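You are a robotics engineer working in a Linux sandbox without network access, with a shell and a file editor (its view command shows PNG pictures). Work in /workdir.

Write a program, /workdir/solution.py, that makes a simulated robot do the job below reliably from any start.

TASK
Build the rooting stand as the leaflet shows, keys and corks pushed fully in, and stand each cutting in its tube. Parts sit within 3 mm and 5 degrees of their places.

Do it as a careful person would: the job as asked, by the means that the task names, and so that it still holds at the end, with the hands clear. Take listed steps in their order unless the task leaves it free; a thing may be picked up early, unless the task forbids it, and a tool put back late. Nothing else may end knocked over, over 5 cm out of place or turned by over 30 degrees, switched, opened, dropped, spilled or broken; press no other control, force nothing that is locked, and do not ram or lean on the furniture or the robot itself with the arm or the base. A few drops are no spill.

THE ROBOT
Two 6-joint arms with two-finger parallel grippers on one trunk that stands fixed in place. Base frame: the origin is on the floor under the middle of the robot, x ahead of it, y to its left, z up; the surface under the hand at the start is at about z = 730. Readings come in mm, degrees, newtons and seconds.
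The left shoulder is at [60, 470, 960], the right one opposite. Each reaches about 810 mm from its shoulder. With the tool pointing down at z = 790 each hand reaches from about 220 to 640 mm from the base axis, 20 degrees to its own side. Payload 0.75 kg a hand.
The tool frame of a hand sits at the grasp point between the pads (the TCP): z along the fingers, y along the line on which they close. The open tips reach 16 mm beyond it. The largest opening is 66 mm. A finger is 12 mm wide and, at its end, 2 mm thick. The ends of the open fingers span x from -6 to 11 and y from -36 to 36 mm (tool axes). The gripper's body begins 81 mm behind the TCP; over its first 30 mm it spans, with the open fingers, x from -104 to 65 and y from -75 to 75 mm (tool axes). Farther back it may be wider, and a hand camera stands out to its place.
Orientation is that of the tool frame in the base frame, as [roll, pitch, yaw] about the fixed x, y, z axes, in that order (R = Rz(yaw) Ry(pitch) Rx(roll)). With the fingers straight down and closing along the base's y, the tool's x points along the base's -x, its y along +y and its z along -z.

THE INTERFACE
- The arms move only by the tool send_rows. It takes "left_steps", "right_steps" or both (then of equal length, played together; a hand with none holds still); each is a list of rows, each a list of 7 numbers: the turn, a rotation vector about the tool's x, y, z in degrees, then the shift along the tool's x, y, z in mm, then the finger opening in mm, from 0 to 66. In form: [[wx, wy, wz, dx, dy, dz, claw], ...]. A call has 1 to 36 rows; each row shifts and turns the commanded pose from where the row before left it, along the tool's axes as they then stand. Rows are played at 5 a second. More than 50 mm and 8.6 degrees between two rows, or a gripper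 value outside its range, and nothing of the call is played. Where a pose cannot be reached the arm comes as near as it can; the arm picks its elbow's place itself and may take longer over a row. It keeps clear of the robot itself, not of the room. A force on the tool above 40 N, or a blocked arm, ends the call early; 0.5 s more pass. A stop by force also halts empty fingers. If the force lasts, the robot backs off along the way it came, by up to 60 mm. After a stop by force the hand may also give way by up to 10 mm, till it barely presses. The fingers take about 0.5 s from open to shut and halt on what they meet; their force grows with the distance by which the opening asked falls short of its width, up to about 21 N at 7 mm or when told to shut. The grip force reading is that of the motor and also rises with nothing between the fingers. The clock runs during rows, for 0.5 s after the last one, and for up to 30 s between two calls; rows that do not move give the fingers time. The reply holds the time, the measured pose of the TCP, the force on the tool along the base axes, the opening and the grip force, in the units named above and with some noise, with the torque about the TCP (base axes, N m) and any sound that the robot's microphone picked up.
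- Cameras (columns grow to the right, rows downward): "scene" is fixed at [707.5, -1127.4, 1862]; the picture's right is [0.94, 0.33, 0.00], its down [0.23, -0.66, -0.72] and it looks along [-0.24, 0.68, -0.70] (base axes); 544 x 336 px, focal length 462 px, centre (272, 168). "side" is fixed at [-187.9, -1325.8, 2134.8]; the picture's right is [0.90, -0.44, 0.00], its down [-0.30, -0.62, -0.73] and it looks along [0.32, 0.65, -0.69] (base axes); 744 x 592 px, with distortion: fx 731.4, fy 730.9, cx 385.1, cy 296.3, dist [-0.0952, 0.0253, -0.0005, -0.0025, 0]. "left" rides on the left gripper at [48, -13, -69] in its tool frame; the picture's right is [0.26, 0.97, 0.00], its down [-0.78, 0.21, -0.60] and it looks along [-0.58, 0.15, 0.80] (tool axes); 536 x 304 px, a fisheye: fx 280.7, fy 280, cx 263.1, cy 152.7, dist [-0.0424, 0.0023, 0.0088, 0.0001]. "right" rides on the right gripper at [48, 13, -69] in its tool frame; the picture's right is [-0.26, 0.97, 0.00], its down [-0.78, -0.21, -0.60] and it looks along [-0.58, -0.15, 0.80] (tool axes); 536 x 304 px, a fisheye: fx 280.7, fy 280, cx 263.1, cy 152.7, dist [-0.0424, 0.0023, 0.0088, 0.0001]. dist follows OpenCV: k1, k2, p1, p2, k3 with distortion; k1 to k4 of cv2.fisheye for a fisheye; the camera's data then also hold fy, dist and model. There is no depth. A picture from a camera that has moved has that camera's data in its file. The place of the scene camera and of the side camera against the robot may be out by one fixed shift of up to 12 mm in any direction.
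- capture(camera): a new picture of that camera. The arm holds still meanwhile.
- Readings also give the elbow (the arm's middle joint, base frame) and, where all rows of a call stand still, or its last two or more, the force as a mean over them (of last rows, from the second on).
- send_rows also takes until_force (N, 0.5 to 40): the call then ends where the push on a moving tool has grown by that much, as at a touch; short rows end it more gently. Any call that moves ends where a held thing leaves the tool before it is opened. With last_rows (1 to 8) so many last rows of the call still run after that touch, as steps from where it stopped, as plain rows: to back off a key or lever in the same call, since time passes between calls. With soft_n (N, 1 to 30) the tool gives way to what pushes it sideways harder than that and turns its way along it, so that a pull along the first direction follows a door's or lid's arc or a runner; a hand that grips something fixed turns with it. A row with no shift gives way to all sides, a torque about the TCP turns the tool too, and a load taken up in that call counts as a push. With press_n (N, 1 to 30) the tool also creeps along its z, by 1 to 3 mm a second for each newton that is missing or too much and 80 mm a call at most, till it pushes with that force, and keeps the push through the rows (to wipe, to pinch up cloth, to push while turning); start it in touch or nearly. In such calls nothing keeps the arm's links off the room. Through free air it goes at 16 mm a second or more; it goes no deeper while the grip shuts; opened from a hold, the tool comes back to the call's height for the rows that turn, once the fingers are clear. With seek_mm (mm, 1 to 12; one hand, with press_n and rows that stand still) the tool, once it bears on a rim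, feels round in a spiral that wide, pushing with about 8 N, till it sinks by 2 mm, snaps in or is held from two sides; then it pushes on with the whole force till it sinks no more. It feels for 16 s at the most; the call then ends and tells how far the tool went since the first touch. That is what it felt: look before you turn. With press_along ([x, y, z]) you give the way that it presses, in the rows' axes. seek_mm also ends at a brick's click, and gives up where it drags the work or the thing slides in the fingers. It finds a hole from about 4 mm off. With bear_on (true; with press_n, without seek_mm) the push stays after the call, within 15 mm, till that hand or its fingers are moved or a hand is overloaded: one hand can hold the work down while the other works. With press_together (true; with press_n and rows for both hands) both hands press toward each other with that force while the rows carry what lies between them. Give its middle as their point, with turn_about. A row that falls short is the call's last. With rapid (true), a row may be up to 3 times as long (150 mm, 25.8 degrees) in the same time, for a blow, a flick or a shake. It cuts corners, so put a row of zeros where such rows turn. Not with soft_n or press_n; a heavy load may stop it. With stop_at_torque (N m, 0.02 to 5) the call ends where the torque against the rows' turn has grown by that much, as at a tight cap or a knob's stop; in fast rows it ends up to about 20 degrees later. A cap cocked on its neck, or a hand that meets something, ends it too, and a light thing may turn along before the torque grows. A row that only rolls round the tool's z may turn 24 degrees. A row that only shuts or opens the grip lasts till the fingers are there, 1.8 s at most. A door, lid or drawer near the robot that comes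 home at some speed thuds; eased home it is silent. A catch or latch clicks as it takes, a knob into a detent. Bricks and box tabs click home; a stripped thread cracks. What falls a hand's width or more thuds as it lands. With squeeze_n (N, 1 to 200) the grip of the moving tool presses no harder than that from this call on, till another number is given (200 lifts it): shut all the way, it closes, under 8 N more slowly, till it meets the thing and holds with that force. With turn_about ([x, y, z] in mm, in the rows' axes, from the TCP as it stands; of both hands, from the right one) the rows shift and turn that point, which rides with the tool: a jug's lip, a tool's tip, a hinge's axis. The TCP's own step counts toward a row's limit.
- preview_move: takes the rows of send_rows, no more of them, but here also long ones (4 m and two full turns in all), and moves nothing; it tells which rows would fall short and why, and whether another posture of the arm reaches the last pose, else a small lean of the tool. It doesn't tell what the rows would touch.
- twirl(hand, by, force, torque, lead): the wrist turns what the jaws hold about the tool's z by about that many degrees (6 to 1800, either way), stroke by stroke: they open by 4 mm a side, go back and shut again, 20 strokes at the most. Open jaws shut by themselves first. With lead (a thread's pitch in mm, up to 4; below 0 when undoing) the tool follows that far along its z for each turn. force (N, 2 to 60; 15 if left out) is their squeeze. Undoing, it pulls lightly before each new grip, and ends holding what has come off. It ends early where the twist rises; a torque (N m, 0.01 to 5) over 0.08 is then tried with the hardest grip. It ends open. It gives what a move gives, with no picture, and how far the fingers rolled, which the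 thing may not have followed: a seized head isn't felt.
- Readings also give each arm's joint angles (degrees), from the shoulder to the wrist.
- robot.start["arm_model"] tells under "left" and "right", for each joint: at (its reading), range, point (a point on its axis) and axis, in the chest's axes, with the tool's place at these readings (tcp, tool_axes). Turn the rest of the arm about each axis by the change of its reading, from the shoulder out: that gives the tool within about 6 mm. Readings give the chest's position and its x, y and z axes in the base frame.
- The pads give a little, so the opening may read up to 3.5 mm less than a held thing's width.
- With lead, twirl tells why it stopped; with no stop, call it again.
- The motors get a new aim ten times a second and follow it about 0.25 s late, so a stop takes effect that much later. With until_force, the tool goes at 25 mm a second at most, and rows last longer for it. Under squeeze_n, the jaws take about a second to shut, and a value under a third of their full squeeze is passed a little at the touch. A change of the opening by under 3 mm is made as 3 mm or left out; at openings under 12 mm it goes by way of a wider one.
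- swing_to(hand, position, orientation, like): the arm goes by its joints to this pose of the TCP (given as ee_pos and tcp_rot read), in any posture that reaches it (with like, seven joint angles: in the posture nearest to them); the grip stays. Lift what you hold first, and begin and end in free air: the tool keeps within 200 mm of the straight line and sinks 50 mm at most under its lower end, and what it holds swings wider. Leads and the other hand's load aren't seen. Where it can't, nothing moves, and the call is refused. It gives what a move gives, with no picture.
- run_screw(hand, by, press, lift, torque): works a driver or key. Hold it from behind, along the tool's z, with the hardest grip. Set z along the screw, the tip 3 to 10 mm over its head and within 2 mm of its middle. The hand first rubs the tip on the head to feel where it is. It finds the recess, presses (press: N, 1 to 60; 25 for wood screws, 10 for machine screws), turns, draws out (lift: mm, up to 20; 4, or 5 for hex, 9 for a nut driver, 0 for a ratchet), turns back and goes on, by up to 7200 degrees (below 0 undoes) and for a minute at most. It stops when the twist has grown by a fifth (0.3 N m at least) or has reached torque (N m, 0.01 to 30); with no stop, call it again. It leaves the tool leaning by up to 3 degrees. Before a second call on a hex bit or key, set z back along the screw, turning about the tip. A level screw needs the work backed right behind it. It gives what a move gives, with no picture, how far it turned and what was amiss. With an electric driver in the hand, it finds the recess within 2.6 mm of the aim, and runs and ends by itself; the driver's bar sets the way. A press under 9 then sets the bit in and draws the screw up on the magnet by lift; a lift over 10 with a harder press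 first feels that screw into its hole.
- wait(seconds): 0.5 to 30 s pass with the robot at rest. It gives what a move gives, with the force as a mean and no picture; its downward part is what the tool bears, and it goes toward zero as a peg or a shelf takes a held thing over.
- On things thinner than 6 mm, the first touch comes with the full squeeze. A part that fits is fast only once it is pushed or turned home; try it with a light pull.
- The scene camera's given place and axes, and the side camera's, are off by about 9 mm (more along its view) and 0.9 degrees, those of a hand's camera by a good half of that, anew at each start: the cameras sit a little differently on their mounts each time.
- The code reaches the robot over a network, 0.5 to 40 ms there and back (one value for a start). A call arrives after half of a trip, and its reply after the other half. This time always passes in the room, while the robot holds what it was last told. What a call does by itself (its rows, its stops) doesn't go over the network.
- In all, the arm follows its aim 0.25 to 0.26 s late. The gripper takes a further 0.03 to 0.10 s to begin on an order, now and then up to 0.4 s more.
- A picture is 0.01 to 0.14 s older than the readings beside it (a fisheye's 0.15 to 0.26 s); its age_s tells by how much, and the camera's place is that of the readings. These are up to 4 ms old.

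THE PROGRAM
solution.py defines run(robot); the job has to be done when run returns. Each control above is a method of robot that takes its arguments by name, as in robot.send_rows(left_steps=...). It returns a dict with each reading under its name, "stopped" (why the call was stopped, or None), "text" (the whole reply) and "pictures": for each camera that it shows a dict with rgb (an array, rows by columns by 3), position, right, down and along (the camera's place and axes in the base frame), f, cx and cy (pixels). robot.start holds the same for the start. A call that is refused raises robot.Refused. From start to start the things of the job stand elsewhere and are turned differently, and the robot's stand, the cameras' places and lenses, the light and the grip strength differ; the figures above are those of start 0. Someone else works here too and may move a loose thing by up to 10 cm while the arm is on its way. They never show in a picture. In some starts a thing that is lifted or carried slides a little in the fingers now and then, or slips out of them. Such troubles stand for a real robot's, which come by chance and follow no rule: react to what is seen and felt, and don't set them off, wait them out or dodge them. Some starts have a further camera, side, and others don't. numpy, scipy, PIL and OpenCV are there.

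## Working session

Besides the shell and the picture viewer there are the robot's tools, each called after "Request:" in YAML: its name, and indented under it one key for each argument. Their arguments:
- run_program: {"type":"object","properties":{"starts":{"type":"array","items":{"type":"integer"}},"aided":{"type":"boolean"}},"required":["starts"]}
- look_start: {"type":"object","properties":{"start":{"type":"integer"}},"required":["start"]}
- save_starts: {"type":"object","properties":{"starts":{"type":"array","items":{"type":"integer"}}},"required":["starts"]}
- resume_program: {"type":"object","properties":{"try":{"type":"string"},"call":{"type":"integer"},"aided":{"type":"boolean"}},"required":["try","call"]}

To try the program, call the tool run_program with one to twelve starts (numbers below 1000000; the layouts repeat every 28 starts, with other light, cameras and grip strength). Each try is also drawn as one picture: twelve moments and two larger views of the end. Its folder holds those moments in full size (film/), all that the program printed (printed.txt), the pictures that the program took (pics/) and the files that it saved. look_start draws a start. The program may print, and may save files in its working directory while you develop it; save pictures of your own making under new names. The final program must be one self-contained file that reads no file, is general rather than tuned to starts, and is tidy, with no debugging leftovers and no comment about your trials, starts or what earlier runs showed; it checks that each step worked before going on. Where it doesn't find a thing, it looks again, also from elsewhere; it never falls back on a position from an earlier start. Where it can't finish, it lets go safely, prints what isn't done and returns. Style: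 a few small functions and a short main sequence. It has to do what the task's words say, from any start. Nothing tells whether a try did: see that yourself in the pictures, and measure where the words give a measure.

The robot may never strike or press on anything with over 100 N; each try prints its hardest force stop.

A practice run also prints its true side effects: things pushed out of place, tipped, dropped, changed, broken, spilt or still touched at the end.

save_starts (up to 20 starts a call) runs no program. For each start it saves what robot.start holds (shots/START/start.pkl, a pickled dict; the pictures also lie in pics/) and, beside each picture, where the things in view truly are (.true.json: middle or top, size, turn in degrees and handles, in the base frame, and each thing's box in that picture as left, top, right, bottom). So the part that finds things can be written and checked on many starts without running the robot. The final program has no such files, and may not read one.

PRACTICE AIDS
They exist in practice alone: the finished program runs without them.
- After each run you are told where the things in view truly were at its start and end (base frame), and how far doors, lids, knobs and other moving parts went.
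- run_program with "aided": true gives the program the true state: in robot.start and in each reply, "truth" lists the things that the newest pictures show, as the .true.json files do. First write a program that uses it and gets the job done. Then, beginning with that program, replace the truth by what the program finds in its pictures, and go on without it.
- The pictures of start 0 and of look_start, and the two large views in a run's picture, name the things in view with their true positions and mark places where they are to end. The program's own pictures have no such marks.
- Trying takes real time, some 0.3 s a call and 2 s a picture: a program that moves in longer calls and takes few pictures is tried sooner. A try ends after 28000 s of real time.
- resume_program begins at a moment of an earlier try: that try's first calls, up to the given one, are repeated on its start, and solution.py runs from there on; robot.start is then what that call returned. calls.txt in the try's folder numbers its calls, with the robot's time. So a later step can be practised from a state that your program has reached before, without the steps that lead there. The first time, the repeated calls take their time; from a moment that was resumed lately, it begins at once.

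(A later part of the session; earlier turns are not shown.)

```bash
cd /workdir && cat src/e_find.py
```

```text
# ---------------------------------------------------------------- finding things

RANDOM = np.random.default_rng(0)


def likeness(kind, poses, masks):
    """For each pose, how much more of the kind's colour lies inside its outline than around it."""
    hull, sums = kind.hull, np.zeros((3, 2, len(poses)))
    fraction = np.arange(len(hull.P)) * .618 % 1
    for view, mask in masks.items():
        a, b = hull.facing(apply(inv(poses), [view.eye])[:, 0])
        rim = np.flatnonzero(a * b < 0)
        which, edge = np.divmod(rim, len(hull.P))
        outward = unit(abs(b.flat[rim])[:, None] * hull.N1[edge] + abs(a.flat[rim])[:, None] * hull.N2[edge])
        P, t = hull.P[edge], fraction[edge, None]
        points = np.array([P + (hull.piece_middle[edge] - P) * (.05 + .7 * t * t), P + outward * (1 + 9 * t * t)])
        pixels = view.project(np.einsum("nij,knj->kni", poses[which, :3, :3], points) + poses[which, :3, 3])
        seen = sample(mask, pixels) * min(1, 250 / norm(poses[:, :3, 3].mean(0) - view.eye))
        for i, values in enumerate((seen * sample(view.shade(kind.colour), pixels) / 255, seen, 0 * seen + 1)):
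            sums[i] += [np.bincount(which, v, len(poses)) for v in values]
    inside, around = sums[0] / (sums[1] + .08 * sums[2] + 1)
    return inside - around


def resting(kind, turns, middles):
    """Poses with these turns and middles, lifted or lowered to lie on the table or a little above it."""
    poses = turns.copy()
    poses[:, :3, 3] = middles - apply(turns, [kind.middle])[:, 0]
    foot = apply(poses, kind.solid.corners)[..., 2].min(1)
    poses[:, 2, 3] += np.clip(foot, *np.add(TABLE, kind.perch)) - foot
    return poses


def blobs(kind, views, masks, area, count):
    """The places where all views show a patch of the kind's colour."""
    x, y = np.meshgrid(np.arange(*area[:2], 4.), np.arange(*area[2:], 4.))
    width = np.median(kind.extent) / 4
    heights = resting(kind, kind.rests, np.zeros(3))[:, 2] @ [*kind.middle, 1]
    found = []
    for z in np.unique((heights // 6) * 6 + 3 + np.ptp(kind.perch) // 2):
        pixels = [v.project(np.dstack([x, y, z + 0 * x])) for v in views]
        seen = np.array([sample(m, p) for m, p in zip(masks.values(), pixels)], float)
        share = sum(sample(v.shade(kind.colour), p) * s for v, p, s in zip(views, pixels, seen))
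        share /= seen.sum(0) + .08 * len(views)
        patch = cv2.GaussianBlur(share, (0, 0), width / 4) - cv2.GaussianBlur(share, (0, 0), width)
        peaks = patch >= cv2.dilate(patch, np.ones((7, 7)))
        found += zip(patch[peaks], x[peaks], y[peaks], itertools.repeat(z))
    places = []
    for _, *place in sorted(found, reverse=True):
        if len(places) < count and all(norm(np.subtract(place, p)) > 25 for p in places):
            places.append(np.array(place))
    return places


def scatter(kind, poses, step, count):
    """The poses, each with random neighbours that are off by about this share of the kind's size."""
    poses = poses.repeat(count, 0)
    steps = RANDOM.normal(size=(len(poses), 6)) * step * (np.arange(len(poses)) % count > 0)[:, None]
    turns = np.tile(np.eye(4), (len(poses), 1, 1))
    turns[:, :3, :3] = Rotation.from_rotvec(steps[:, 3:] * kind.tilts(poses) * 1.5).as_matrix() @ poses[:, :3, :3]
    middles = kind.middle + steps[:, None, :3] * (kind.extent + kind.size / 5)
    return resting(kind, turns, apply(poses, middles)[:, 0])


def climb(kind, turns, place, masks, steps):
    """The likeliest pose near these turns and this place, by ever smaller random steps, with its likeness."""
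    poses = scatter(kind, resting(kind, turns, place), 1.5 * steps[0], 1 + int(1200 * steps[0]) // len(turns))
    for step in steps:
        best = np.argsort(-likeness(kind, poses, masks))[:2 + int(step * 50)]
        poses = scatter(kind, poses[best], step, 12)
    scores = likeness(kind, poses, masks)
    return scores.max(), poses[scores.argmax()]


def best_views(views, place, count=8):
    """The nearest views that show this place."""
    around = place + box(-20, 20, -20, 20, -5, 15)
    return sorted(views, key=lambda v: norm(v.eye - place) / (sample(v.free, v.project(around)).mean() + .01))[:count]


def search(kind, views, known, area, count=1, sure=True):
    """Parts of this kind in the area that no known part accounts for, the likeliest first."""
    masks = {v: v.unexplained([] if kind in CUTTINGS else known, kind.glass) for v in views}
    guesses = []
    for place in blobs(kind, views, masks, area, 3 * count + 3):
        near = {v: masks[v] for v in best_views(views, place)}
        turns = (kind.headings[:, None] @ kind.rests).reshape(-1, 4, 4)
        guesses.append((*climb(kind, turns, place, near, (.1, .08, .06, .04)), near))
    found = []
    for score, M, near in sorted(guesses, key=lambda g: -g[0]):
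        middle = apply(M, kind.middle)
        if len(found) < count and score > .1 and not any(p.covers(middle) for p in found):
            tries = [polish(kind, headings @ rest, middle, near, known)
                     for rest in kind.rests for headings in np.array_split(kind.headings, 2)]
            part = max(tries, key=lambda p: p.match + p.likeness)
            if (part.seen or not sure) and not any(p.covers(part.middle) for p in found):
                found.append(part)
    return found


def polish(kind, turns, middle, masks, known):
    """The part that fits best near this place, first by its colour and then by its edges."""
    return refit(kind, climb(kind, turns, middle, masks, np.geomspace(.08, .015, 7))[1], masks, known)


def refit(kind, M, masks, known):
    """The part whose edges fit best near this pose."""
    part = Part(kind, M)
    part.put(M, mm=4, degrees=kind.tilts(M) * 8 + (2 if kind in CUTTINGS else .05))
    part.match = adjust(list(masks), [part], [part.slack], known, np.geomspace(3, 1, 9))
    part.likeness = likeness(kind, part.pose[None], masks)[0]
    return part


def alignment(view, points, directions, poses, blur):
    """For each pose, how well these edges run along those of the picture."""
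    pixels, across = view.normals(apply(poses, points), directions @ poses[:, :3, :3].swapaxes(1, 2))
    x, y = np.moveaxis(across, -1, 0)
    seen = sample(view.free, pixels)
    along = (sample(view.grain(blur), pixels) * np.dstack([x * x - y * y, 2 * x * y])).sum(2)
    return (along * seen).sum(1) / (seen.sum(1) + .3 * len(points))


def slips(group, views, frame, spread, others):
    """Some moves in the plane of the frame's x and y after which these parts' edges lie well in the pictures."""
    outlines = {}
    for view in views:
        edges = [(inv(frame) @ part.pose, *seen_edges(view, part, others)) for part in group]
        P = np.concatenate([apply(M, P) for M, P, _ in edges])
        D = np.concatenate([D @ M[:3, :3].T for M, _, D in edges])
        if len(P) > 10:
            outlines[view] = P[::1 + len(P) // 150], D[::1 + len(P) // 150]
    for share in (.3, .6, 1, 1) if outlines else ():
        best = np.zeros((1, 3))
        for step, blur, count in ((share, 5, 700), (.25, 3, 30), (.12, 3, 30), (.06, 1.5, 30)):
            best = (best[:8, None] + RANDOM.normal(size=(count, 3)) * step).reshape(-1, 3)
            moves = spin(2, best[:, 2] * spread[2] * DEG)
            moves[:, :2, 3] = best[:, :2] * spread[:2]
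            scores = np.mean([alignment(v, *outline, frame @ moves, blur) for v, outline in outlines.items()], 0)
            order = np.argsort(.008 * (best ** 2).sum(1) - scores)
            best = best[order]
        yield frame @ moves[order[0]] @ inv(frame), .01 + .008 * (best[0] ** 2).sum()


def track(group, views, others, frame, spread, mm, degrees, enough):
    """Fits the group's first part anew, with what it carries. Unless it matches well enough, it may have slipped."""
    part, before, fits = group[0], group[0].pose, []
    slacks = [*(p.slack for p in group[1:]), *(v.hand_slack for v in views[:-1])]

    def restore(M, values):
        part.put(M, part.holder)
        for slack, x in zip(slacks, values):
            slack.x = x
        for view in views:
            view.update()

    values = [s.x for s in slacks]
    for move, doubt in itertools.chain([(np.eye(4), 0)], slips(group, views, frame, spread, others)):
        part.put(move @ before, part.holder, mm, degrees, move @ frame)
        match = adjust(views, group, [part.slack, *slacks], others, np.geomspace(4, 1, 9))
        fits.append((match - doubt, part.pose, [s.x for s in slacks]))
        restore(before, values)
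        if match > enough:
            break
    part.match, *best = max(fits, key=lambda fit: fit[0])
    restore(*best)


def learn_colours(arm, views):
    """Finds the table's tone in the arm's camera: the commonest of the greenest pixels."""
    tones = np.concatenate([v.tones()[v.free > 0][::20] for v in views])
    greenness = -tones[:, :2].sum(1)
    arm.table_tone = np.median(tones[abs(greenness - np.percentile(greenness, 90)) < .06], 0)


def fit_fingers(arm, views):
    """Finds where the camera sits on the hand from the fingers in its pictures."""
    fingers = [Part(Kind("finger", "black", Solid([tip])), arm.pose, arm) for tip in finger_pieces(views[0].opening)[:2]]
    adjust(views, fingers, arm.mount[1:], reaches=np.geomspace(25, 3, 12), roughly=True)
    adjust(views, fingers, arm.mount[1:], reaches=np.geomspace(3, 1, 6))
    arm.mount[1].keep(.3, .4)
    for view in views:
        view.mask_fingers()


def level(part, height, mm=6, degrees=3):
    """Takes the part as standing level at this height over the table."""
    M = part.pose
    flat = pose((0, 0, np.arctan2(M[1, 0], M[0, 0])), (*M[:2, 3], TABLE + height))
    part.put(flat, mm=(mm, mm, .2), degrees=(.02, .02, degrees))
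    return part


def table_edge(views):
    """The x at which the table begins."""
    x, y = np.meshgrid(np.arange(180., 360), np.arange(-400., 450, 10))
    pixels = [v.project(np.dstack([x, y, TABLE + 0 * x])) for v in views]
    votes = sum(sample(v.free, p) * (sample(np.maximum(v.shade("table"), v.shade("grey")), p) - 128.) for v, p in zip(views, pixels))
    return np.percentile(x[0, np.cumsum(votes, 1).argmin(1)], 30)


def calibrate(arms, views):
    """Finds the joints' offsets and the cameras' places from the large flat things, and gives those things."""
    for arm in arms:
        own = [v for v in views if v.arm is arm]
        learn_colours(arm, own)
        fit_fingers(arm, own)
    slacks = [s for arm in arms for s in (*arm.offsets, arm.mount[1])]
    parts = [level(search(BASE, views, [], (280, 680, -160, 260), sure=False)[0], 0, 15, 6)]
    adjust(views, parts, slacks + [parts[0].slack], reaches=np.geomspace(20, 3, 15), roughly=True)
    adjust(views, parts, slacks + [parts[0].slack], reaches=np.geomspace(4, 1.5, 9))
    y = parts[0].middle[1]
    for kind, height, area in ((WIDE_RAIL, 8, (300, 680, y + 60, 560)), (NARROW_RAIL, 8, (300, 680, y + 60, 560)),
                               (LEFT_MAT, 0, (300, 680, y + 60, 560)), (RIGHT_MAT, 0, (300, 680, -440, y - 60))):
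        parts.append(level(search(kind, views, parts, area, sure=False)[0], height))
    slacks += [p.slack for p in parts]
    adjust(views, parts, slacks, reaches=np.geomspace(10, 3, 6), roughly=True)
    adjust(views, parts, slacks, reaches=np.geomspace(4, 1.5, 9))
    adjust(views, parts, slacks + [v.hand_slack for v in views], reaches=(1.5, 1, 1, 1, 1, 1))
    return parts
```

```bash
cd /workdir && cat src/f_plan.py
```

```text
# ---------------------------------------------------------------- planning

UP = np.array([0, 0, 1.])
PAD = shift(4.5, 0, 8)
BODY = ([(0, y, -97, 18) for y in (-62, -31, 0, 31, 62)] + [(48, y, -85, 21) for y in (-12, 12)]
        + [(-40, 0, -110, 28), (-70, 0, -112, 28), (-94, 0, -118, 28), (0, 0, -128, 26), (0, 0, -165, 35), (0, 0, -200, 33)])
DETOURS = np.radians([(0, -back, bend, 0, 0, 0) for back, bend in ((0, 0), (5, 0), (10, 0), (18, 0), (30, 0), (20, 25), (40, 40))])
PLATFORM = Part(Kind("robot", "", Solid([box(-100, 177, -600, 600, -50, 105)], step=50)), shift(z=TABLE))

Grasp = namedtuple("Grasp", "tool width opening rank")
Move = namedtuple("Move", "comfort arm grasp width opening start end")


def finger_spheres():
    """Rows of (x, y, z, radius) that fill one shut finger."""
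    rows = []
    for z in (12, 8, 3, -3, -10, -19, -30, -44, -60, -76):
        x0, x1, y0, y1 = (np.interp(z, (-56, -31, 13), v) for v in ((-27, -16, -.5), (29, 18, 9.6), (3.4, 3.4, -.6), (27, 20.5, .2)))
        r = (y1 - y0) / 2
        rows += [(x, y0 + r, z, r) for x in np.linspace(x0 + r, x1 - r, 3)]
    return np.array(rows)


HAND = np.r_[finger_spheres(), finger_spheres() * [1, -1, 1, 1], BODY]
HAND_OPENS = np.outer(np.sign(HAND[:, 1]) * (HAND[:, 2] > -80), [0, .5, 0])


def clearance(centres, radii, obstacles):
    """How far each set of spheres keeps from the table and the obstacles, up to 30 mm."""
    gaps = np.minimum(centres[..., 2] - TABLE, 30 + radii).ravel()
    points = centres.reshape(-1, 3).T.copy()
    low, high = (points - gaps).min(1, initial=np.inf), (points + gaps).max(1, initial=-np.inf)
    for part in obstacles:
        bulk, M = part.kind.bulk, part.pose
        corners = apply(M, bulk.corners)
        if (corners.max(0) > low).all() and (corners.min(0) < high).all():
            local = M[:3, :3].T @ (points - M[:3, 3:])
            near = np.flatnonzero(np.maximum(bulk.low[:, None] - local, local - bulk.high[:, None]).max(0) < gaps)
            for some in np.split(near, range(1000, len(near), 1000)):
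                gaps[some] = np.minimum(gaps[some], bulk.distance(local[:, some].T, True))
    return gaps.reshape(centres.shape[:-1]) - radii


def hand_room(side, poses, openings, obstacles):
    """The clearance of the hand and the forearm in each pose; the thin fingertips may come closer than the rest."""
    hand = apply(poses, HAND[:, :3] + np.multiply.outer(openings, HAND_OPENS))
    forearm = apply(tool_pose(side, joints_for(side, poses), 3), np.outer(np.arange(60, 300, 40), UP))
    gaps = clearance(np.concatenate([hand, forearm], 1), np.r_[HAND[:, 3], [34] * 6], obstacles)
    leeway = np.r_[np.interp(HAND[:, 2], (-80, -20, 12), (-6, 0, 4)), [-6] * 6]
    return np.maximum(gaps + leeway, np.minimum(gaps, gaps / 4)).min(-1)


def part_room(kind, poses, obstacles):
    points = np.concatenate(kind.bulk.frames)
    return clearance(apply(poses, points[::1 + len(points) // 60]), 0, obstacles).min(-1)


def joint_room(side, poses):
    """How many degrees the joints keep from their limits."""
    joints = joints_for(side, poses)
    return np.minimum(joints - JOINT_LOW, JOINT_HIGH - joints).min(-1) / DEG


def retreats(poses):
    """Two ways to draw the open fingers off what they pinch: straight back, or as steeply up as they allow."""
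    steep = poses.copy()
    steep[..., :3, 3] += 35 * unit(UP - poses[..., :3, 1] * poses[..., 2:3, 1])
    return np.array([poses @ shift(z=-35), steep])


def comfort(side, poses, openings, ways, obstacles):
    """How well the hand can work at each pose, also when shifted by each way and when drawn back (0 if it can't)."""
    def room_at(stations, among, wanted):
        room, fit = np.zeros(len(poses)), np.flatnonzero(wanted > 0)
        for some in np.split(fit, range(400, len(fit), 400)):
            room[some] = hand_room(side, stations[some], openings[some], among)
        return room

    stations = np.array([poses, poses @ shift(z=-35), *(shift(*way) @ poses for way in ways)])
    joints = joints_for(side, stations)
    ease = joint_room(side, stations).min(0) * (np.ptp(joints, axis=0).max(-1) < 60 * DEG) * (poses[:, 2, 2] < .1)
    room = room_at(poses, obstacles, room_at(poses, obstacles[-1:], ease))
    back, steep = retreats(poses)
    behind = room_at(back, obstacles, room)
    room = np.minimum(room, np.maximum(behind, room_at(steep, obstacles, room * (behind < 4))))
    lean, camera_up = np.arccos(np.clip(-poses[:, 2, 2], -1, 1)), poses[:, 2, 0]
    steadiness = np.interp(joints[0, :, 2] / DEG, (20, 65), (.5, 1))
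    return (np.clip(ease / 10, 0, 1) ** .5 * np.clip(room / 10, 0, 1) * np.exp(-lean ** 2 / 2) * steadiness
            * np.interp(camera_up, (-1, -.2), (.3, 1)))


def grasps(kind):
    """Rows of: the tool's pose in a part's frame, the part's width there, the opening before, and a rank."""
    leans = (spin(1, np.arange(36) * 10 * DEG)[:, None] @ circle(2)).reshape(-1, 4, 4) @ inv(PAD)
    leans = leans @ shift(z=-2.5 * (kind is KEY))
    return [Grasp(shift(*point) @ turn(z=angle * DEG) @ lean, width, min(width + gap, 66), .8 if i else 1)
            for i, (point, angle, width) in enumerate(PINCHES[kind]) for gap in (10, 20) for lean in leans]


def reachings(arms, kind, place, obstacles, ways=(45 * UP,), choice=None):
    """For each arm, each grasp's comfort at the best of the place's like turns, and that turn of the place."""
    tools, _, openings, ranks = map(np.array, zip(*choice or grasps(kind)))
    places, found = place @ kind.symmetries, {}
    for arm in arms:
        values = comfort(arm.side, (places[:, None] @ tools).reshape(-1, 4, 4), np.tile(openings, len(places)), ways,
                         [*obstacles, Part(kind, place)]).reshape(len(places), -1)
        found[arm] = values.max(0) * ranks, places[values.argmax(0)]
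    return found


def odd_grasps(arms, part, obstacles):
    """The best of many grasps that lie at random between the usual ones, for a round part in a tight place."""
    heights, width, rated = [point[2] for point, _, _ in PINCHES[part.kind]], PINCHES[part.kind][0][2], []
    for _ in range(8):
        choice = [Grasp(shift(z=z) @ turn(z=a) @ turn(y=b) @ inv(PAD), width, width + 10, 1)
                  for z, a, b in RANDOM.uniform((min(heights), 0, 0), (max(heights), 7, 7), (800, 3))]
        found = reachings(arms, part.kind, part.pose, obstacles, choice=choice)
        rated += zip(np.max([values for values, _ in found.values()], 0), choice)
    return [grasp for _, grasp in sorted(rated, key=lambda r: -r[0])[:40]]


def usable(choice, found):
    """Leaves out the grasps that no arm can use, but for the first."""
    keep = np.r_[0, np.flatnonzero(sum(values for values, _ in found.values()))]
    return [choice[i] for i in keep], {arm: [column[keep] for column in found[arm]] for arm in found}


def best_move(choice, taking, putting):
    """The arm and the grasp that are most comfortable both for taking a part and for putting it down."""
    moves = []
    for arm in taking:
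        (first, starts), (second, ends) = taking[arm], putting[arm]
        i = (first * second).argmax()
        moves.append(Move(first[i] * second[i], arm, *choice[i][:3], starts[i], ends[i]))
    return max(moves, key=lambda move: move.comfort)


def free_spots(kind, parts, edge):
    """Poses in which such a part could be let go on the table, on a mat or in a rack, each with how it then rests."""
    grid = np.array(list(itertools.product(np.arange(edge + 45, 600, 15), np.arange(-300, 400, 15), (TABLE, TABLE + 8))))
    ring = np.r_[[(0, 0, 12)], turned((12, kind.size / 2 + 8))[::2]]
    grid = grid[abs(clearance(grid[:, None] + ring, 0, parts) - 12).max(1) < 1.5]
    roominess = np.minimum(clearance(grid[:, None] + turned((30, 25), (60, 45))[::4], 0, parts).mean(1), 29)
    places, spots = [], []
    for focus in ((430, 20), (350, 250), (350, -200), (430, 20), (400, 150), (400, -100)):
        merit = roominess - norm(grid[:, :2] - focus, axis=1) / 30 - 100 * sum(norm(grid - p, axis=1) < 70 for p in places)
        places += list(grid[np.argsort(-merit)[:1]])
    for place, tilt in itertools.product(places, SET_DOWN.get(kind, [])):
        M = turn(*np.radians(tilt))
        for heading in turn(z=RANDOM.uniform(0, 1)) @ circle(8):
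            turns = heading @ M, heading @ min(kind.rests, key=lambda rest: norm(rest - M))
            spots.append([shift(*place - [*apply(T, kind.middle)[:2], apply(T, kind.solid.corners)[:, 2].min()]) @ T for T in turns])
    for mat, hole in itertools.product([p for p in parts if p.kind is RIGHT_MAT], RACK_HOLES.get(kind, [])):
        if part_room(kind, mat.pose[None] @ shift(*hole) @ shift(z=38), parts) > 2:
            spots += [(M, M) for M in mat.pose @ shift(*hole) @ circle(12)[:1 if kind is TUBE else 6]]
    return spots


def stopover(arms, part, putting, spots, obstacles):
    """The best move to one of these spots, counting in how well the part can go on from there."""
    kind, best = part.kind, Move(0, *[None] * 6)
    choice = grasps(kind) + (odd_grasps(arms, part, obstacles) if kind in (TUBE, CORK) else [])
    first, taking = usable(choice, reachings(arms, kind, part.pose, obstacles, choice=choice))
    second, putting = usable(grasps(kind), putting)
    for spot, settled in spots:
        move = best_move(first, taking, reachings(arms, kind, spot, obstacles, choice=first))
        if move.comfort > best.comfort:
            onward = best_move(second, reachings(arms, kind, settled, obstacles, choice=second), putting)
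            merit = move.comfort * (.02 + onward.comfort) * (1 if norm(rotvec(inv(spot) @ settled)) < 10 * DEG else .5)
            best = max(best, move._replace(comfort=merit), key=lambda m: m.comfort)
    return best


def drag(arms, stations, obstacles):
    """The arm and the grasp that are most comfortable for drawing the base through these poses."""
    choice = [grasp._replace(tool=end @ grasp.tool) for end in BASE.symmetries for grasp in grasps(BASE)]
    tools, _, openings, ranks = map(np.array, zip(*choice))
    moves = []
    for arm in arms:
        values = np.min([comfort(arm.side, M @ tools, openings, [], [*obstacles, Part(BASE, M)]) for M in stations], 0)
        values *= ranks * (abs(np.diff(joints_for(arm.side, stations[:, None] @ tools), axis=0)).max((0, 2)) < 60 * DEG)
        moves.append(Move(values.max(), arm, *choice[values.argmax()][:3], stations[0], stations[-1]))
    return max(moves, key=lambda move: move.comfort)


def room_with_load(arm, joints, parts):
    """The clearance of the arm and of what it holds, in each of these postures."""
    poses, obstacles = tool_pose(arm.side, joints), [p for p in parts if p.holder is not arm] + arm.partner.body
    rooms = [part_room(p.kind, poses @ inv(arm.pose) @ p.pose, obstacles) for p in parts if p.holder is arm]
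    return np.min([hand_room(arm.side, poses, np.full(len(poses), arm.width), obstacles), *rooms], 0)


def route(arm, joints, parts):
    """Joint angles that lead to the given ones, by such detours as are needed to keep clear, or None."""
    ends, best = np.array([arm.joints, joints]), (-np.inf,)
    usual = sorted(np.array(list(itertools.product(DETOURS, repeat=2))), key=lambda pair: abs(pair).sum())
    for i in range(len(usual) + 150):
        detours = usual[i] if i < len(usual) else best[1] + RANDOM.normal(size=(2, 6)) * np.eye(2)[i % 2, :, None] * 7 * DEG
        vias = np.clip(ends + detours, np.minimum(ends, JOINT_LOW), np.maximum(ends, JOINT_HIGH))
        corners = [ends[0], *vias[np.any(detours, axis=1)], ends[1]]
        path = np.r_[ends[:1], sweep(arm.side, corners, 12)]
        room, places = room_with_load(arm, path, parts), tool_pose(arm.side, path)[:, :3, 3]
        slopes = [room[k] + .2 * norm(places - places[k], axis=1) - 2 for k in (0, -1)]
        spare, floor = (room - np.minimum(np.minimum(*slopes), 18)).min(), min(room[0], 2) - 3
        best = max(best, (spare + 3 * min(room.min() - floor, 0), detours, corners, room.min() > floor), key=lambda b: b[0])
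        if best[0] > -3 * (i >= len(usual)) or room[-1] < floor:
            break
    return sweep(arm.side, best[2]) if best[3] else None


def viewpoints(arm, place, distance, count, parts, steep=.85):
    """Joint angles from which the arm's camera sees the place from well apart, the nearest first."""
    leans = spin(1, np.radians([180, 165, 150, 135, 120, 105]))
    turns = shift(*place) @ (circle(16)[:, None, None] @ leans[:, None] @ circle(12)).reshape(-1, 4, 4)
    joints = np.zeros((0, 6))
    for farther in (1, 1.25, 1.5, 1.8):
        if len(joints) < 25:
            poses = turns @ shift(*-apply(arm.mount[0], farther * distance * unit(np.array([0, -.3, 1]))))
            more = joints_for(arm.side, poses[joint_room(arm.side, poses) > 4])
            joints = np.r_[joints, more[room_with_load(arm, more, parts) > 18]]
    eyes = (tool_pose(arm.side, joints) @ arm.mount[0])[:, :3, 3]
    lines = place + (eyes - place)[:, None] * np.linspace(.15, .8, 12)[:, None]
    merit = np.clip(clearance(lines, 0, [p for p in parts if not p.covers(place)] + arm.partner.body).min(1), 0, 8) / 8
    chosen, directions = [arm.joints], unit(eyes - place)
    apart = 1 - 2 * abs(directions[:, 2] - steep)
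    for _ in range(min(count, len(joints))):
        i = (merit + apart - .12 * norm(joints - chosen[-1], axis=1)).argmax()
        apart = np.minimum(apart, 1.3 * norm(np.cross(directions, directions[i]), axis=1))
        chosen.append(joints[i])
    return chosen[1:]
```

```bash
cd /workdir && cat src/g_job.py
```

```text
# ---------------------------------------------------------------- the job

SURVEY = np.radians([
    [15, 5, 95, 15, 45, -150], [20, 25, 70, -15, 80, -135], [30, 35, 45, 0, 95, -135], [55, 10, 95, -30, 55, -150],
    [45, 15, 80, -30, 70, -60], [25, 15, 80, 15, 75, 15], [10, -15, 115, 15, 95, 15], [60, 40, 40, 0, 115, 30],
    [40, 5, 95, 0, 65, 60], [60, 40, 50, -15, 55, 135], [40, 45, 35, 15, 85, 105], [5, 15, 90, 30, 50, 135]])
PARK = np.radians([-20, -15, 100, 0, 85, 0])
MIRROR = {"left": np.array([-1, 1, 1, -1, 1, -1]), "right": 1}

# A part's place in the base's frame and the way back out of it. Along that way, the part comes free at depth,
# is safely guided from guided on, and may be let go at loose.
Step = namedtuple("Step", "kind place way depth guided loose")
ENDS = [turn(z=a) for a in (0, np.pi)]
STEPS = [*(Step(UPRIGHT, shift(x, 0, 6.6), UP, 13.4, 0, 0) for x in MORTISES[::-1]),
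         Step(WIDE_RAIL, shift(z=42.8), UP, 64.6, 0, 0), Step(NARROW_RAIL, shift(z=75.8), UP, 31.6, 0, 0),
         *(Step(KEY, end @ shift(-95.2, 0, 87.1), -end[:3, 0], 28.1, 19, 13) for end in ENDS),
         *(Step(TUBE, shift(x, 0, 6), UP, 79.8, 67, 2) for x in SOCKETS[::-1]),
         *(Step(CORK, shift(x, 0, 96), UP, 10, 3, 1.5) for x in SOCKETS[::-1]),
         *(Step(kind, shift(x, 0, 8.5) @ turn(z=60 * DEG), UP, 108.5, 92, 15) for kind, x in zip(CUTTINGS, SOCKETS[::-1]))]
# The keys sit loosely and may creep out, so they are gone over again after the corks and at the end.
STEPS = STEPS[:12] + STEPS[4:6] + STEPS[12:] + STEPS[4:6]


class Failed(Exception):
    """Something has not worked; the step can be begun again."""


class Job:
    """The two arms and all that is known about the things on the table."""

    def __init__(self, robot):
        self.arms = [Arm(robot, side) for side in SHOULDERS]
        self.arms[0].partner, self.arms[1].partner = self.arms[::-1]
        self.parts = [PLATFORM]

    def others(self, part):
        return [p for p in self.parts if p is not part]

    def with_fitted(self, part):
        return [part, *(p for p in self.parts if p.holder is part)]

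    def loose(self, *kinds):
        return [p for p in self.parts if p.kind in kinds and not p.holder]

    def held(self):
        return [p for p in self.parts if p.holder in self.arms]

    def feel_hold(self):
        """Makes sure that nothing has left the fingers; what has is taken to lie below them."""
        for part in self.held():
            if part.holder.width < part.width / 2:
                part.put(resting(part.kind, part.pose[None], part.middle)[0])
                raise Failed(f"the {part.kind.name} has slipped out of the fingers")

    def travel(self, arm, joints):
        """Takes an arm to these joint angles, if there is a clear way."""
        path = route(arm, joints, self.parts)
        arrived = path is not None and arm.follow(path)
        self.feel_hold()
        if path is not None and not arrived:
            raise Failed("the arm was stopped on its way")
        return arrived

    def park(self, arm):
        """Takes an arm out of the way, if need be after the other one or after raising the hand."""
        def home(which):
            joints = PARK * MIRROR[which.side]
            return abs(which.joints - joints).max() < 5 * DEG or self.travel(which, joints)

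        if not (home(arm) or home(arm.partner) and home(arm) or arm.line(shift(z=60) @ arm.pose) and home(arm)):
            raise Failed("the arm has no clear way back")

    def go(self, arm, target):
        self.park(arm.partner)
        if joint_room(arm.side, target) < -3 or not self.travel(arm, joints_for(arm.side, target)):
            raise Failed("the arm has no clear way")

    def look_from(self, arm, postures):
        return [arm.look() for joints in postures if self.travel(arm, joints)]

    def look_at(self, place, distance):
        arm = self.arms[int(place[1] < 70)]
        self.park(arm.partner)
        arm.grip(66)
        return self.look_from(arm, viewpoints(arm, place, distance, 3, self.parts))

    def watch(self, arm, place, count):
        """Pictures of a place by the other hand, from so many new sides, and then by this one."""
        watcher = arm.partner
        watcher.grip(66)
        views = self.look_from(watcher, viewpoints(watcher, place, 220, count, self.parts, .5))
        return [*(views or [watcher.look()]), arm.look()]

    def look_around(self, variation=0):
        views = []
        for arm in self.arms:
            self.park(arm.partner)
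            arm.grip(66)
            views += self.look_from(arm, SURVEY * MIRROR[arm.side] + RANDOM.uniform(-1, 1, SURVEY.shape) * variation * DEG)
        return views

    def survey(self):
        """Looks over the table with both hands, and finds everything on it."""
        views = self.look_around()
        parts = calibrate(self.arms, views)
        self.base, left, right = parts[0], parts[3].middle[1], parts[4].middle[1]
        self.edge, self.lane, self.lane_width = table_edge(views), (left + right) / 2, left - right - 220
        parts += search(UPRIGHT, views, parts[:3], (300, 700, left - 130, left), 2)
        for kind, area in ((LEAFLET, (620, 850, -300, 200)), (TRAY, (300, 700, -650, -300))):
            parts += search(kind, views, parts, area, sure=False)
        parts += [Part(GAP, shift(self.edge, 0, TABLE)), Part(CLUTTER, parts[3].pose)]
        for kind, count in (*((kind, 1) for kind in CUTTINGS), (KEY, 2), (CORK, 3), (TUBE, 3)):
            across = (left - 260, left + 115) if kind is KEY else (right - 160, left - 100)
            parts += search(kind, views, parts, (self.edge, 780, *across), count)
        self.parts += parts

    def locate(self, part):
        """Looks closely at a loose part, and farther around if it has been moved; gives the close views."""
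        kind, others, close = part.kind, self.others(part), 130 + part.kind.size / 2
        for distance, reach in ((close, 35), (340, 140), (close, 35)):
            x, y, _ = part.middle
            views = self.look_at(part.middle, distance)
            masks = {v: v.unexplained([] if kind in CUTTINGS else others, kind.glass) for v in views}
            found = [refit(kind, part.pose, masks, others), *search(kind, views, others, (x - reach, x + reach, y - reach, y + reach))]
            best = max(found, key=lambda p: p.match + p.likeness)
            if best.seen:
                part.put(best.pose)
                if distance == close:
                    return views
        if part is not self.base:
            self.parts.remove(part)
        raise Failed(f"the {kind.name} isn't to be seen")

    def way_off(self, arm, tool):
        """The shift that draws the open fingers off from this pose with the most room."""
        ends = retreats(tool)
        room = np.minimum(hand_room(arm.side, ends, np.full(2, arm.opening), self.parts), (4, 3.9))
        return (ends[room.argmax()] - tool)[:3, 3]

    def leave(self, arm, opening):
        arm.grip(opening)
        arm.line(shift(*self.way_off(arm, arm.pose)) @ arm.pose)

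    def take(self, part, move, views):
        """Pinches a part, with two looks at it on the way in."""
        if not move.comfort:
            raise Failed(f"the {part.kind.name} can't be reached")
        arm = move.arm
        arm.grip(move.opening)
        back = self.way_off(arm, move.start @ move.grasp)
        self.go(arm, shift(*back) @ move.start @ move.grasp)
        part.put(move.start, mm=2, degrees=part.kind.tilts(move.start) * 3 + .3)
        for share, tolerance, tries in ((.5, 3, 2), (0, 1.5, 4)):
            views = [*views, arm.look()]
            adjust(views, [part], [part.slack, *(v.hand_slack for v in views[:-1])], self.parts)
            part.match = adjust(views[-1:], [part], [part.slack], self.parts, (1,))
            if part.match < .4:
                raise Failed(f"the {part.kind.name} has been moved")
            arm.settle(shift(*back * share) @ part.pose @ move.grasp, tolerance, tries)
        arm.grip(0)
        if abs(arm.width + 1 - move.width) > 3:
            self.leave(arm, move.opening)
            raise Failed(f"the {part.kind.name} isn't between the fingers")
        part.put(arm.pose @ inv(move.grasp), arm)
        part.width, part.origin = arm.width, part.pose

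    def release(self, part, opening, holder=None):
        arm = part.holder
        part.put(part.pose, holder, .5, .5)
        self.leave(arm, opening)

    def track_anchor(self, anchor, views):
        """Finds the stand or a mat as it lies to the hand in the last of these views."""
        for view in views[:-1]:
            view.hand_slack.keep(1.5, .2)
        track(self.with_fitted(level(anchor, 0)), views, self.parts, anchor.pose, (8, 8, 3), (2.5, 2.5, 1), (.3, .3, 1.5), .62)
        for view in views:
            view.hand_slack.keep(0, 0)

    def sight(self, part, anchor, count):
        """Finds the held part and what it goes into; the free hand looks from so many new sides."""
        self.feel_hold()
        arm = part.holder
        views = self.watch(arm, part.pose[:3, 3], count)
        self.track_anchor(anchor, views)
        track([part], views, self.parts, arm.pose @ PAD @ turn(x=np.pi / 2), (7, 7, 10), (2, 2, 1), (1.5, 1.5, 4), .7)
        return views

    def insert(self, part, anchor, step):
        """Brings the held part before its place and eases it in; where it catches, looks and tries again."""
        arm, over = part.holder, UP * (1 - step.way[2])

        def tool(out, aside=(0, 0, 0)):
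            return anchor.pose @ shift(*step.way * out + aside) @ step.place @ inv(part.pose) @ arm.pose

        def left():
            return (inv(anchor.pose) @ part.pose - step.place)[:3, 3] @ step.way

        def back_off(out):
            arm.line(shift(*anchor.pose[:3, :3] @ step.way * (out - left())) @ arm.pose)

        def ease(until):
            wiggles = 0
            while left() > until + .5 and wiggles < 2:
                before = left()
                goal = max(before - (4 if before > step.depth - 12 else 6), until - 1.5)
                arm.line(tool(goal), touching=True)
                if before - left() < .3 * (before - goal):
                    if left() < until + 2:
                        break
                    across = np.cross(step.way, (0, 1, 0))
                    ring = [tool(left() - 2, np.cos(a) * across * 1.2 + (0, 2.2 * np.sin(a), 0)) for a in np.arange(1, 11) * np.pi / 4]
                    arm.follow(joints_for(arm.side, np.array([*ring, tool(left() - 2)])), touching=True)
                    wiggles = wiggles + 1 if before - left() < 2 else 0

        self.go(arm, tool(step.depth + 12, 4 * over))
        self.sight(part, anchor, 2)
        for attempt in range(7):
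            if step.guided and left() < step.depth + 5:
                back_off(step.depth + 5)
            elif left() > step.depth + 6:
                arm.line(tool(step.depth + 5, 3 * over))
            arm.settle(tool(min(left() + 3, step.depth + 3)), 1, 4)
            ease(step.guided)
            self.sight(part, anchor, attempt % 2 * 2)
            if left() < step.guided + 4:
                return ease(step.loose if step.guided else left())
        back_off(step.depth + 12)
        raise Failed(f"the {part.kind.name} won't go in")

    def lift(self, part):
        """Lifts the held part until it is clear."""
        heights = np.arange(45, 130, 20)
        room = part_room(part.kind, np.array([shift(z=z) @ part.pose for z in heights]), self.others(part))
        part.holder.line(shift(z=heights[np.argmax(room > 2)]) @ part.holder.pose)
        self.feel_hold()

    def set_down(self, part, place):
        """Lowers the held part to a place on the table, on a mat or in a rack."""
        mat = min(self.loose(LEFT_MAT, RIGHT_MAT), key=lambda p: norm(p.middle - place[:3, 3]))
        racked = part_room(part.kind, shift(6, 6, 6) @ place[None], [mat])[0] < 0
        self.insert(part, mat, Step(part.kind, inv(mat.pose) @ place, UP, 34 if racked else 3, 0, 0))

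    def work_at(self, poses, opening):
        """Takes the arm that finds it easiest to a little before the easiest of these poses; gives both."""
        poses = poses.reshape(-1, 4, 4)
        ease = np.array([comfort(arm.side, poses, np.full(len(poses), opening), [], self.parts) for arm in self.arms])
        if not ease.any():
            raise Failed("there is no room for the hand")
        i, j = np.unravel_index(ease.argmax(), ease.shape)
        arm, on_base = self.arms[i], inv(self.base.pose) @ poses[j]
        arm.grip(opening)
        self.go(arm, poses[j] @ shift(z=-25))
        self.track_anchor(self.base, [arm.look()])
        return arm, self.base.pose @ on_base

    def squeeze_key(self, step, out):
        """Pinches the key's head and the upright together, above the key's shank."""
        pinch = self.base.pose @ step.place @ shift(-8 - max(out - 15, 0), 0, 11.5) @ turn(z=np.pi / 2)
        leans = np.array([shift(z=5 * abs(np.sin(a))) @ turn(y=np.pi + a) for a in np.radians(range(-60, 61, 20))])
        arm, target = self.work_at(pinch @ leans[:, None] @ circle(2) @ shift(-4.5, 0, -13), min(2 * out + 40, 66))
        arm.settle(target @ shift(z=-10), 2)
        arm.settle(target, 1.2, 3)
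        for _ in range(2):
            arm.grip(0)
            arm.grip(arm.width + 12)
        self.leave(arm, arm.opening)
        return arm

    def press_cork(self, step, out):
        """Presses the cork down with the fingertips on its rim."""
        leans = spin(1, np.pi + np.radians([0, -12, 12, -24, 24]))
        top = self.base.pose @ step.place @ shift(z=23 + max(out, 0))
        arm, target = self.work_at(top @ circle(24)[:, None] @ leans @ shift(-4.5, 0, -13), 17)
        arm.settle(shift(z=2) @ target, 1.2)
        arm.line(shift(z=-4) @ target, touching=True)
        arm.send([arm.aim] * 10, press_n=27, press_along=(-UP @ arm.pose[:3, :3]).tolist())
        arm.line(shift(z=10) @ target)
        arm.line(arm.pose @ shift(z=-25))
        return arm

    def check(self, part, step, arm):
        """How far a part has yet to go into its place. Where it seems not to be there, it is looked at again."""
        expected = inv(self.base.pose) @ part.pose
        for beside in (arm, None):
            part.put(self.base.pose @ expected, self.base)
            views = self.watch(beside, part.middle, 1) if beside else self.look_at(part.middle, 190)
            self.track_anchor(self.base, views)
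            frame = self.base.pose @ step.place @ turn(x=np.pi / 2)
            track([part], views, self.parts, frame, 1 + 9 * abs(step.way[[0, 2, 1]]), 2, 2, .68)
            part.put(part.pose, self.base, .5, .5)
            off = apply(inv(self.base.pose), part.middle) - apply(step.place, part.kind.middle)
            aside = norm(np.cross(off, step.way))
            if part.match > .5 and off @ step.way < step.loose + 6 and aside < (12 if part.kind in CUTTINGS else 4):
                return off @ step.way
        part.put(part.pose)
        raise Failed(f"the {part.kind.name} isn't in its place")

    def seat(self, part, step, arm):
        """Makes sure that a part is in its place, and pushes a key or a cork fully in."""
        push = {KEY: self.squeeze_key, CORK: self.press_cork}.get(part.kind)
        for pushes in range(5):
            out = self.check(part, step, arm)
            if not push or out < .9 + .4 * pushes and (pushes or part.kind is KEY):
                return
            arm = push(step, out)
            part.put(self.base.pose @ step.place, self.base)
        raise Failed(f"the {part.kind.name} won't go fully in")

    def aside(self, part, putting, keep_free=()):
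        """The best move that takes a part to where it is out of the way and easier to take on to its place."""
        others = self.others(part)
        return stopover(self.arms, part, putting, free_spots(part.kind, [*others, *keep_free], self.edge), others)

    def set_aside(self, part, move, views):
        self.take(part, move, views)
        self.lift(part)
        self.set_down(part, move.end)
        self.release(part, move.opening)

    def putting(self, step, base):
        """How comfortably each grasp lets a part go in the stand. A key is best watched from behind."""
        way = base[:3, :3] @ step.way * (step.depth + 12 - step.loose)
        place = base @ shift(*step.way * step.loose) @ step.place
        putting = reachings(self.arms, step.kind, place, self.parts, (way, way + 10 * UP))
        if step.kind is KEY:
            for values, _ in putting.values():
                values[[grasp.tool[0, 0] > -.5 for grasp in grasps(KEY)]] /= 2
        return putting

    def base_way(self):
        """Poses that lead the base, turning midway between the mats, to where both arms can work on it."""
        start = self.base.pose
        place = shift(max(345, self.edge + 100), np.clip(20, self.lane - 32, self.lane + 32), TABLE) @ turn(z=30 * DEG)
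        stations = np.r_[[start], glide(start, min(place @ BASE.symmetries, key=lambda M: norm(rotvec(inv(start) @ M))), 30)]
        leeway = np.maximum(self.lane_width / 2 - apply(stations, BASE.solid.corners)[..., 1].max(1) + stations[:, 1, 3], 0)
        beyond = stations[:, 1, 3] - np.clip(stations[:, 1, 3], self.lane - leeway, self.lane + leeway)
        stations[:, 1, 3] -= beyond - np.linspace(beyond[0], beyond[-1], 31)
        return stations

    def move_base(self):
        """Draws the base to where it is built on, after clearing its way."""
        base, swept = self.base, [Part(BASE, M) for M in self.base_way()[::3]]
        for part in self.loose(KEY, TUBE, CORK):
            outline = apply(part.pose, np.concatenate(part.kind.solid.frames))
            if BASE.solid.distance(apply(inv(self.base_way()), outline)).min() < 10:
                views, step = self.locate(part), next(s for s in STEPS if s.kind is part.kind)
                self.set_aside(part, self.aside(part, self.putting(step, swept[-1].pose), swept), views)
        views = self.locate(base)
        move = drag(self.arms, self.base_way()[::6], self.others(base))
        self.take(base, move, views)
        way = self.base_way()
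        move.arm.follow(joints_for(move.arm.side, shift(z=2) @ way[1:] @ move.grasp))
        move.arm.line(way[-1] @ move.grasp)
        self.release(base, move.opening)
        self.locate(base)
        if base.pose[0, 0] < 0:
            base.put(base.pose @ turn(z=np.pi))
        if norm(base.middle - apply(way[-1], BASE.middle)) > 20 or base.pose[1, 0] < .3:
            raise Failed("the base hasn't come along")

    def fetch(self, step):
        """Picks up a part for this step, by way of other places if it lies awkwardly; gives it and the move."""
        kind, putting = step.kind, self.putting(step, self.base.pose)

        def direct(part):
            return best_move(grasps(kind), reachings(self.arms, kind, part.pose, self.others(part)), putting)

        if not self.loose(kind):
            self.parts += search(kind, self.look_around(5), self.parts, (self.edge, 780, -500, 480))
        if not self.loose(kind):
            raise Failed(f"no {kind.name} is to be found")
        part = max(self.loose(kind), key=lambda p: direct(p).comfort)
        for haste in np.array([1, 3, 9, 27, 1000]) * (10 if kind in CUTTINGS else 1):
            views, move = self.locate(part), direct(part)
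            if move.comfort * haste > .1 or move.comfort * haste > (aside := self.aside(part, putting)).comfort:
                self.take(part, move, views)
                self.lift(part)
                return part, move
            self.set_aside(part, aside, views)
        raise Failed(f"the {kind.name} can't be taken so that it goes in")

    def fit(self, step):
        """Brings a part to its place in the stand, unless one is there, and sees that it sits well."""
        middle, arm = apply(self.base.pose @ step.place, step.kind.middle), None
        part = next((p for p in self.with_fitted(self.base) if p.kind is step.kind and norm(p.middle - middle) < 25), None)
        if part is None:
            part, move = self.fetch(step)
            arm, place = move.arm, shift(*-step.way * step.loose) @ inv(self.base.pose) @ move.end
            self.insert(part, self.base, step._replace(place=place))
            self.release(part, move.opening, self.base)
            if step.kind is not KEY:
                part.put(self.base.pose @ place, self.base)
        self.seat(part, step, arm)

    def put_back(self):
        """Puts whatever a hand holds down where it was taken from."""
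        for part in self.held():
            with suppress(Failed):
                self.lift(part)
                self.set_down(part, part.origin)
            if part.holder:
                self.release(part, min(part.width + 12, 66))

    def attempt(self, action, *arguments):
        """Does one step of the job, and begins it again where it fails."""
        for tries_left in range(4, -1, -1):
            try:
                return action(*arguments)
            except Failed as trouble:
                print(f"Trouble: {trouble}.")
                self.put_back()
                if not tries_left:
                    raise


def run(robot):
    job, done = Job(robot), 0
    try:
        job.attempt(job.survey)
        job.attempt(job.move_base)
        for step in STEPS:
            job.attempt(job.fit, step)
            done += 1
        print("The stand is built, and each cutting stands in its tube.")
    except (Failed, robot.Refused):
        job.put_back()
        print("Not fitted or not checked:", ", ".join(step.kind.name for step in STEPS[done:]))
    for arm in job.arms:
        with suppress(Failed):
            job.park(arm)
```

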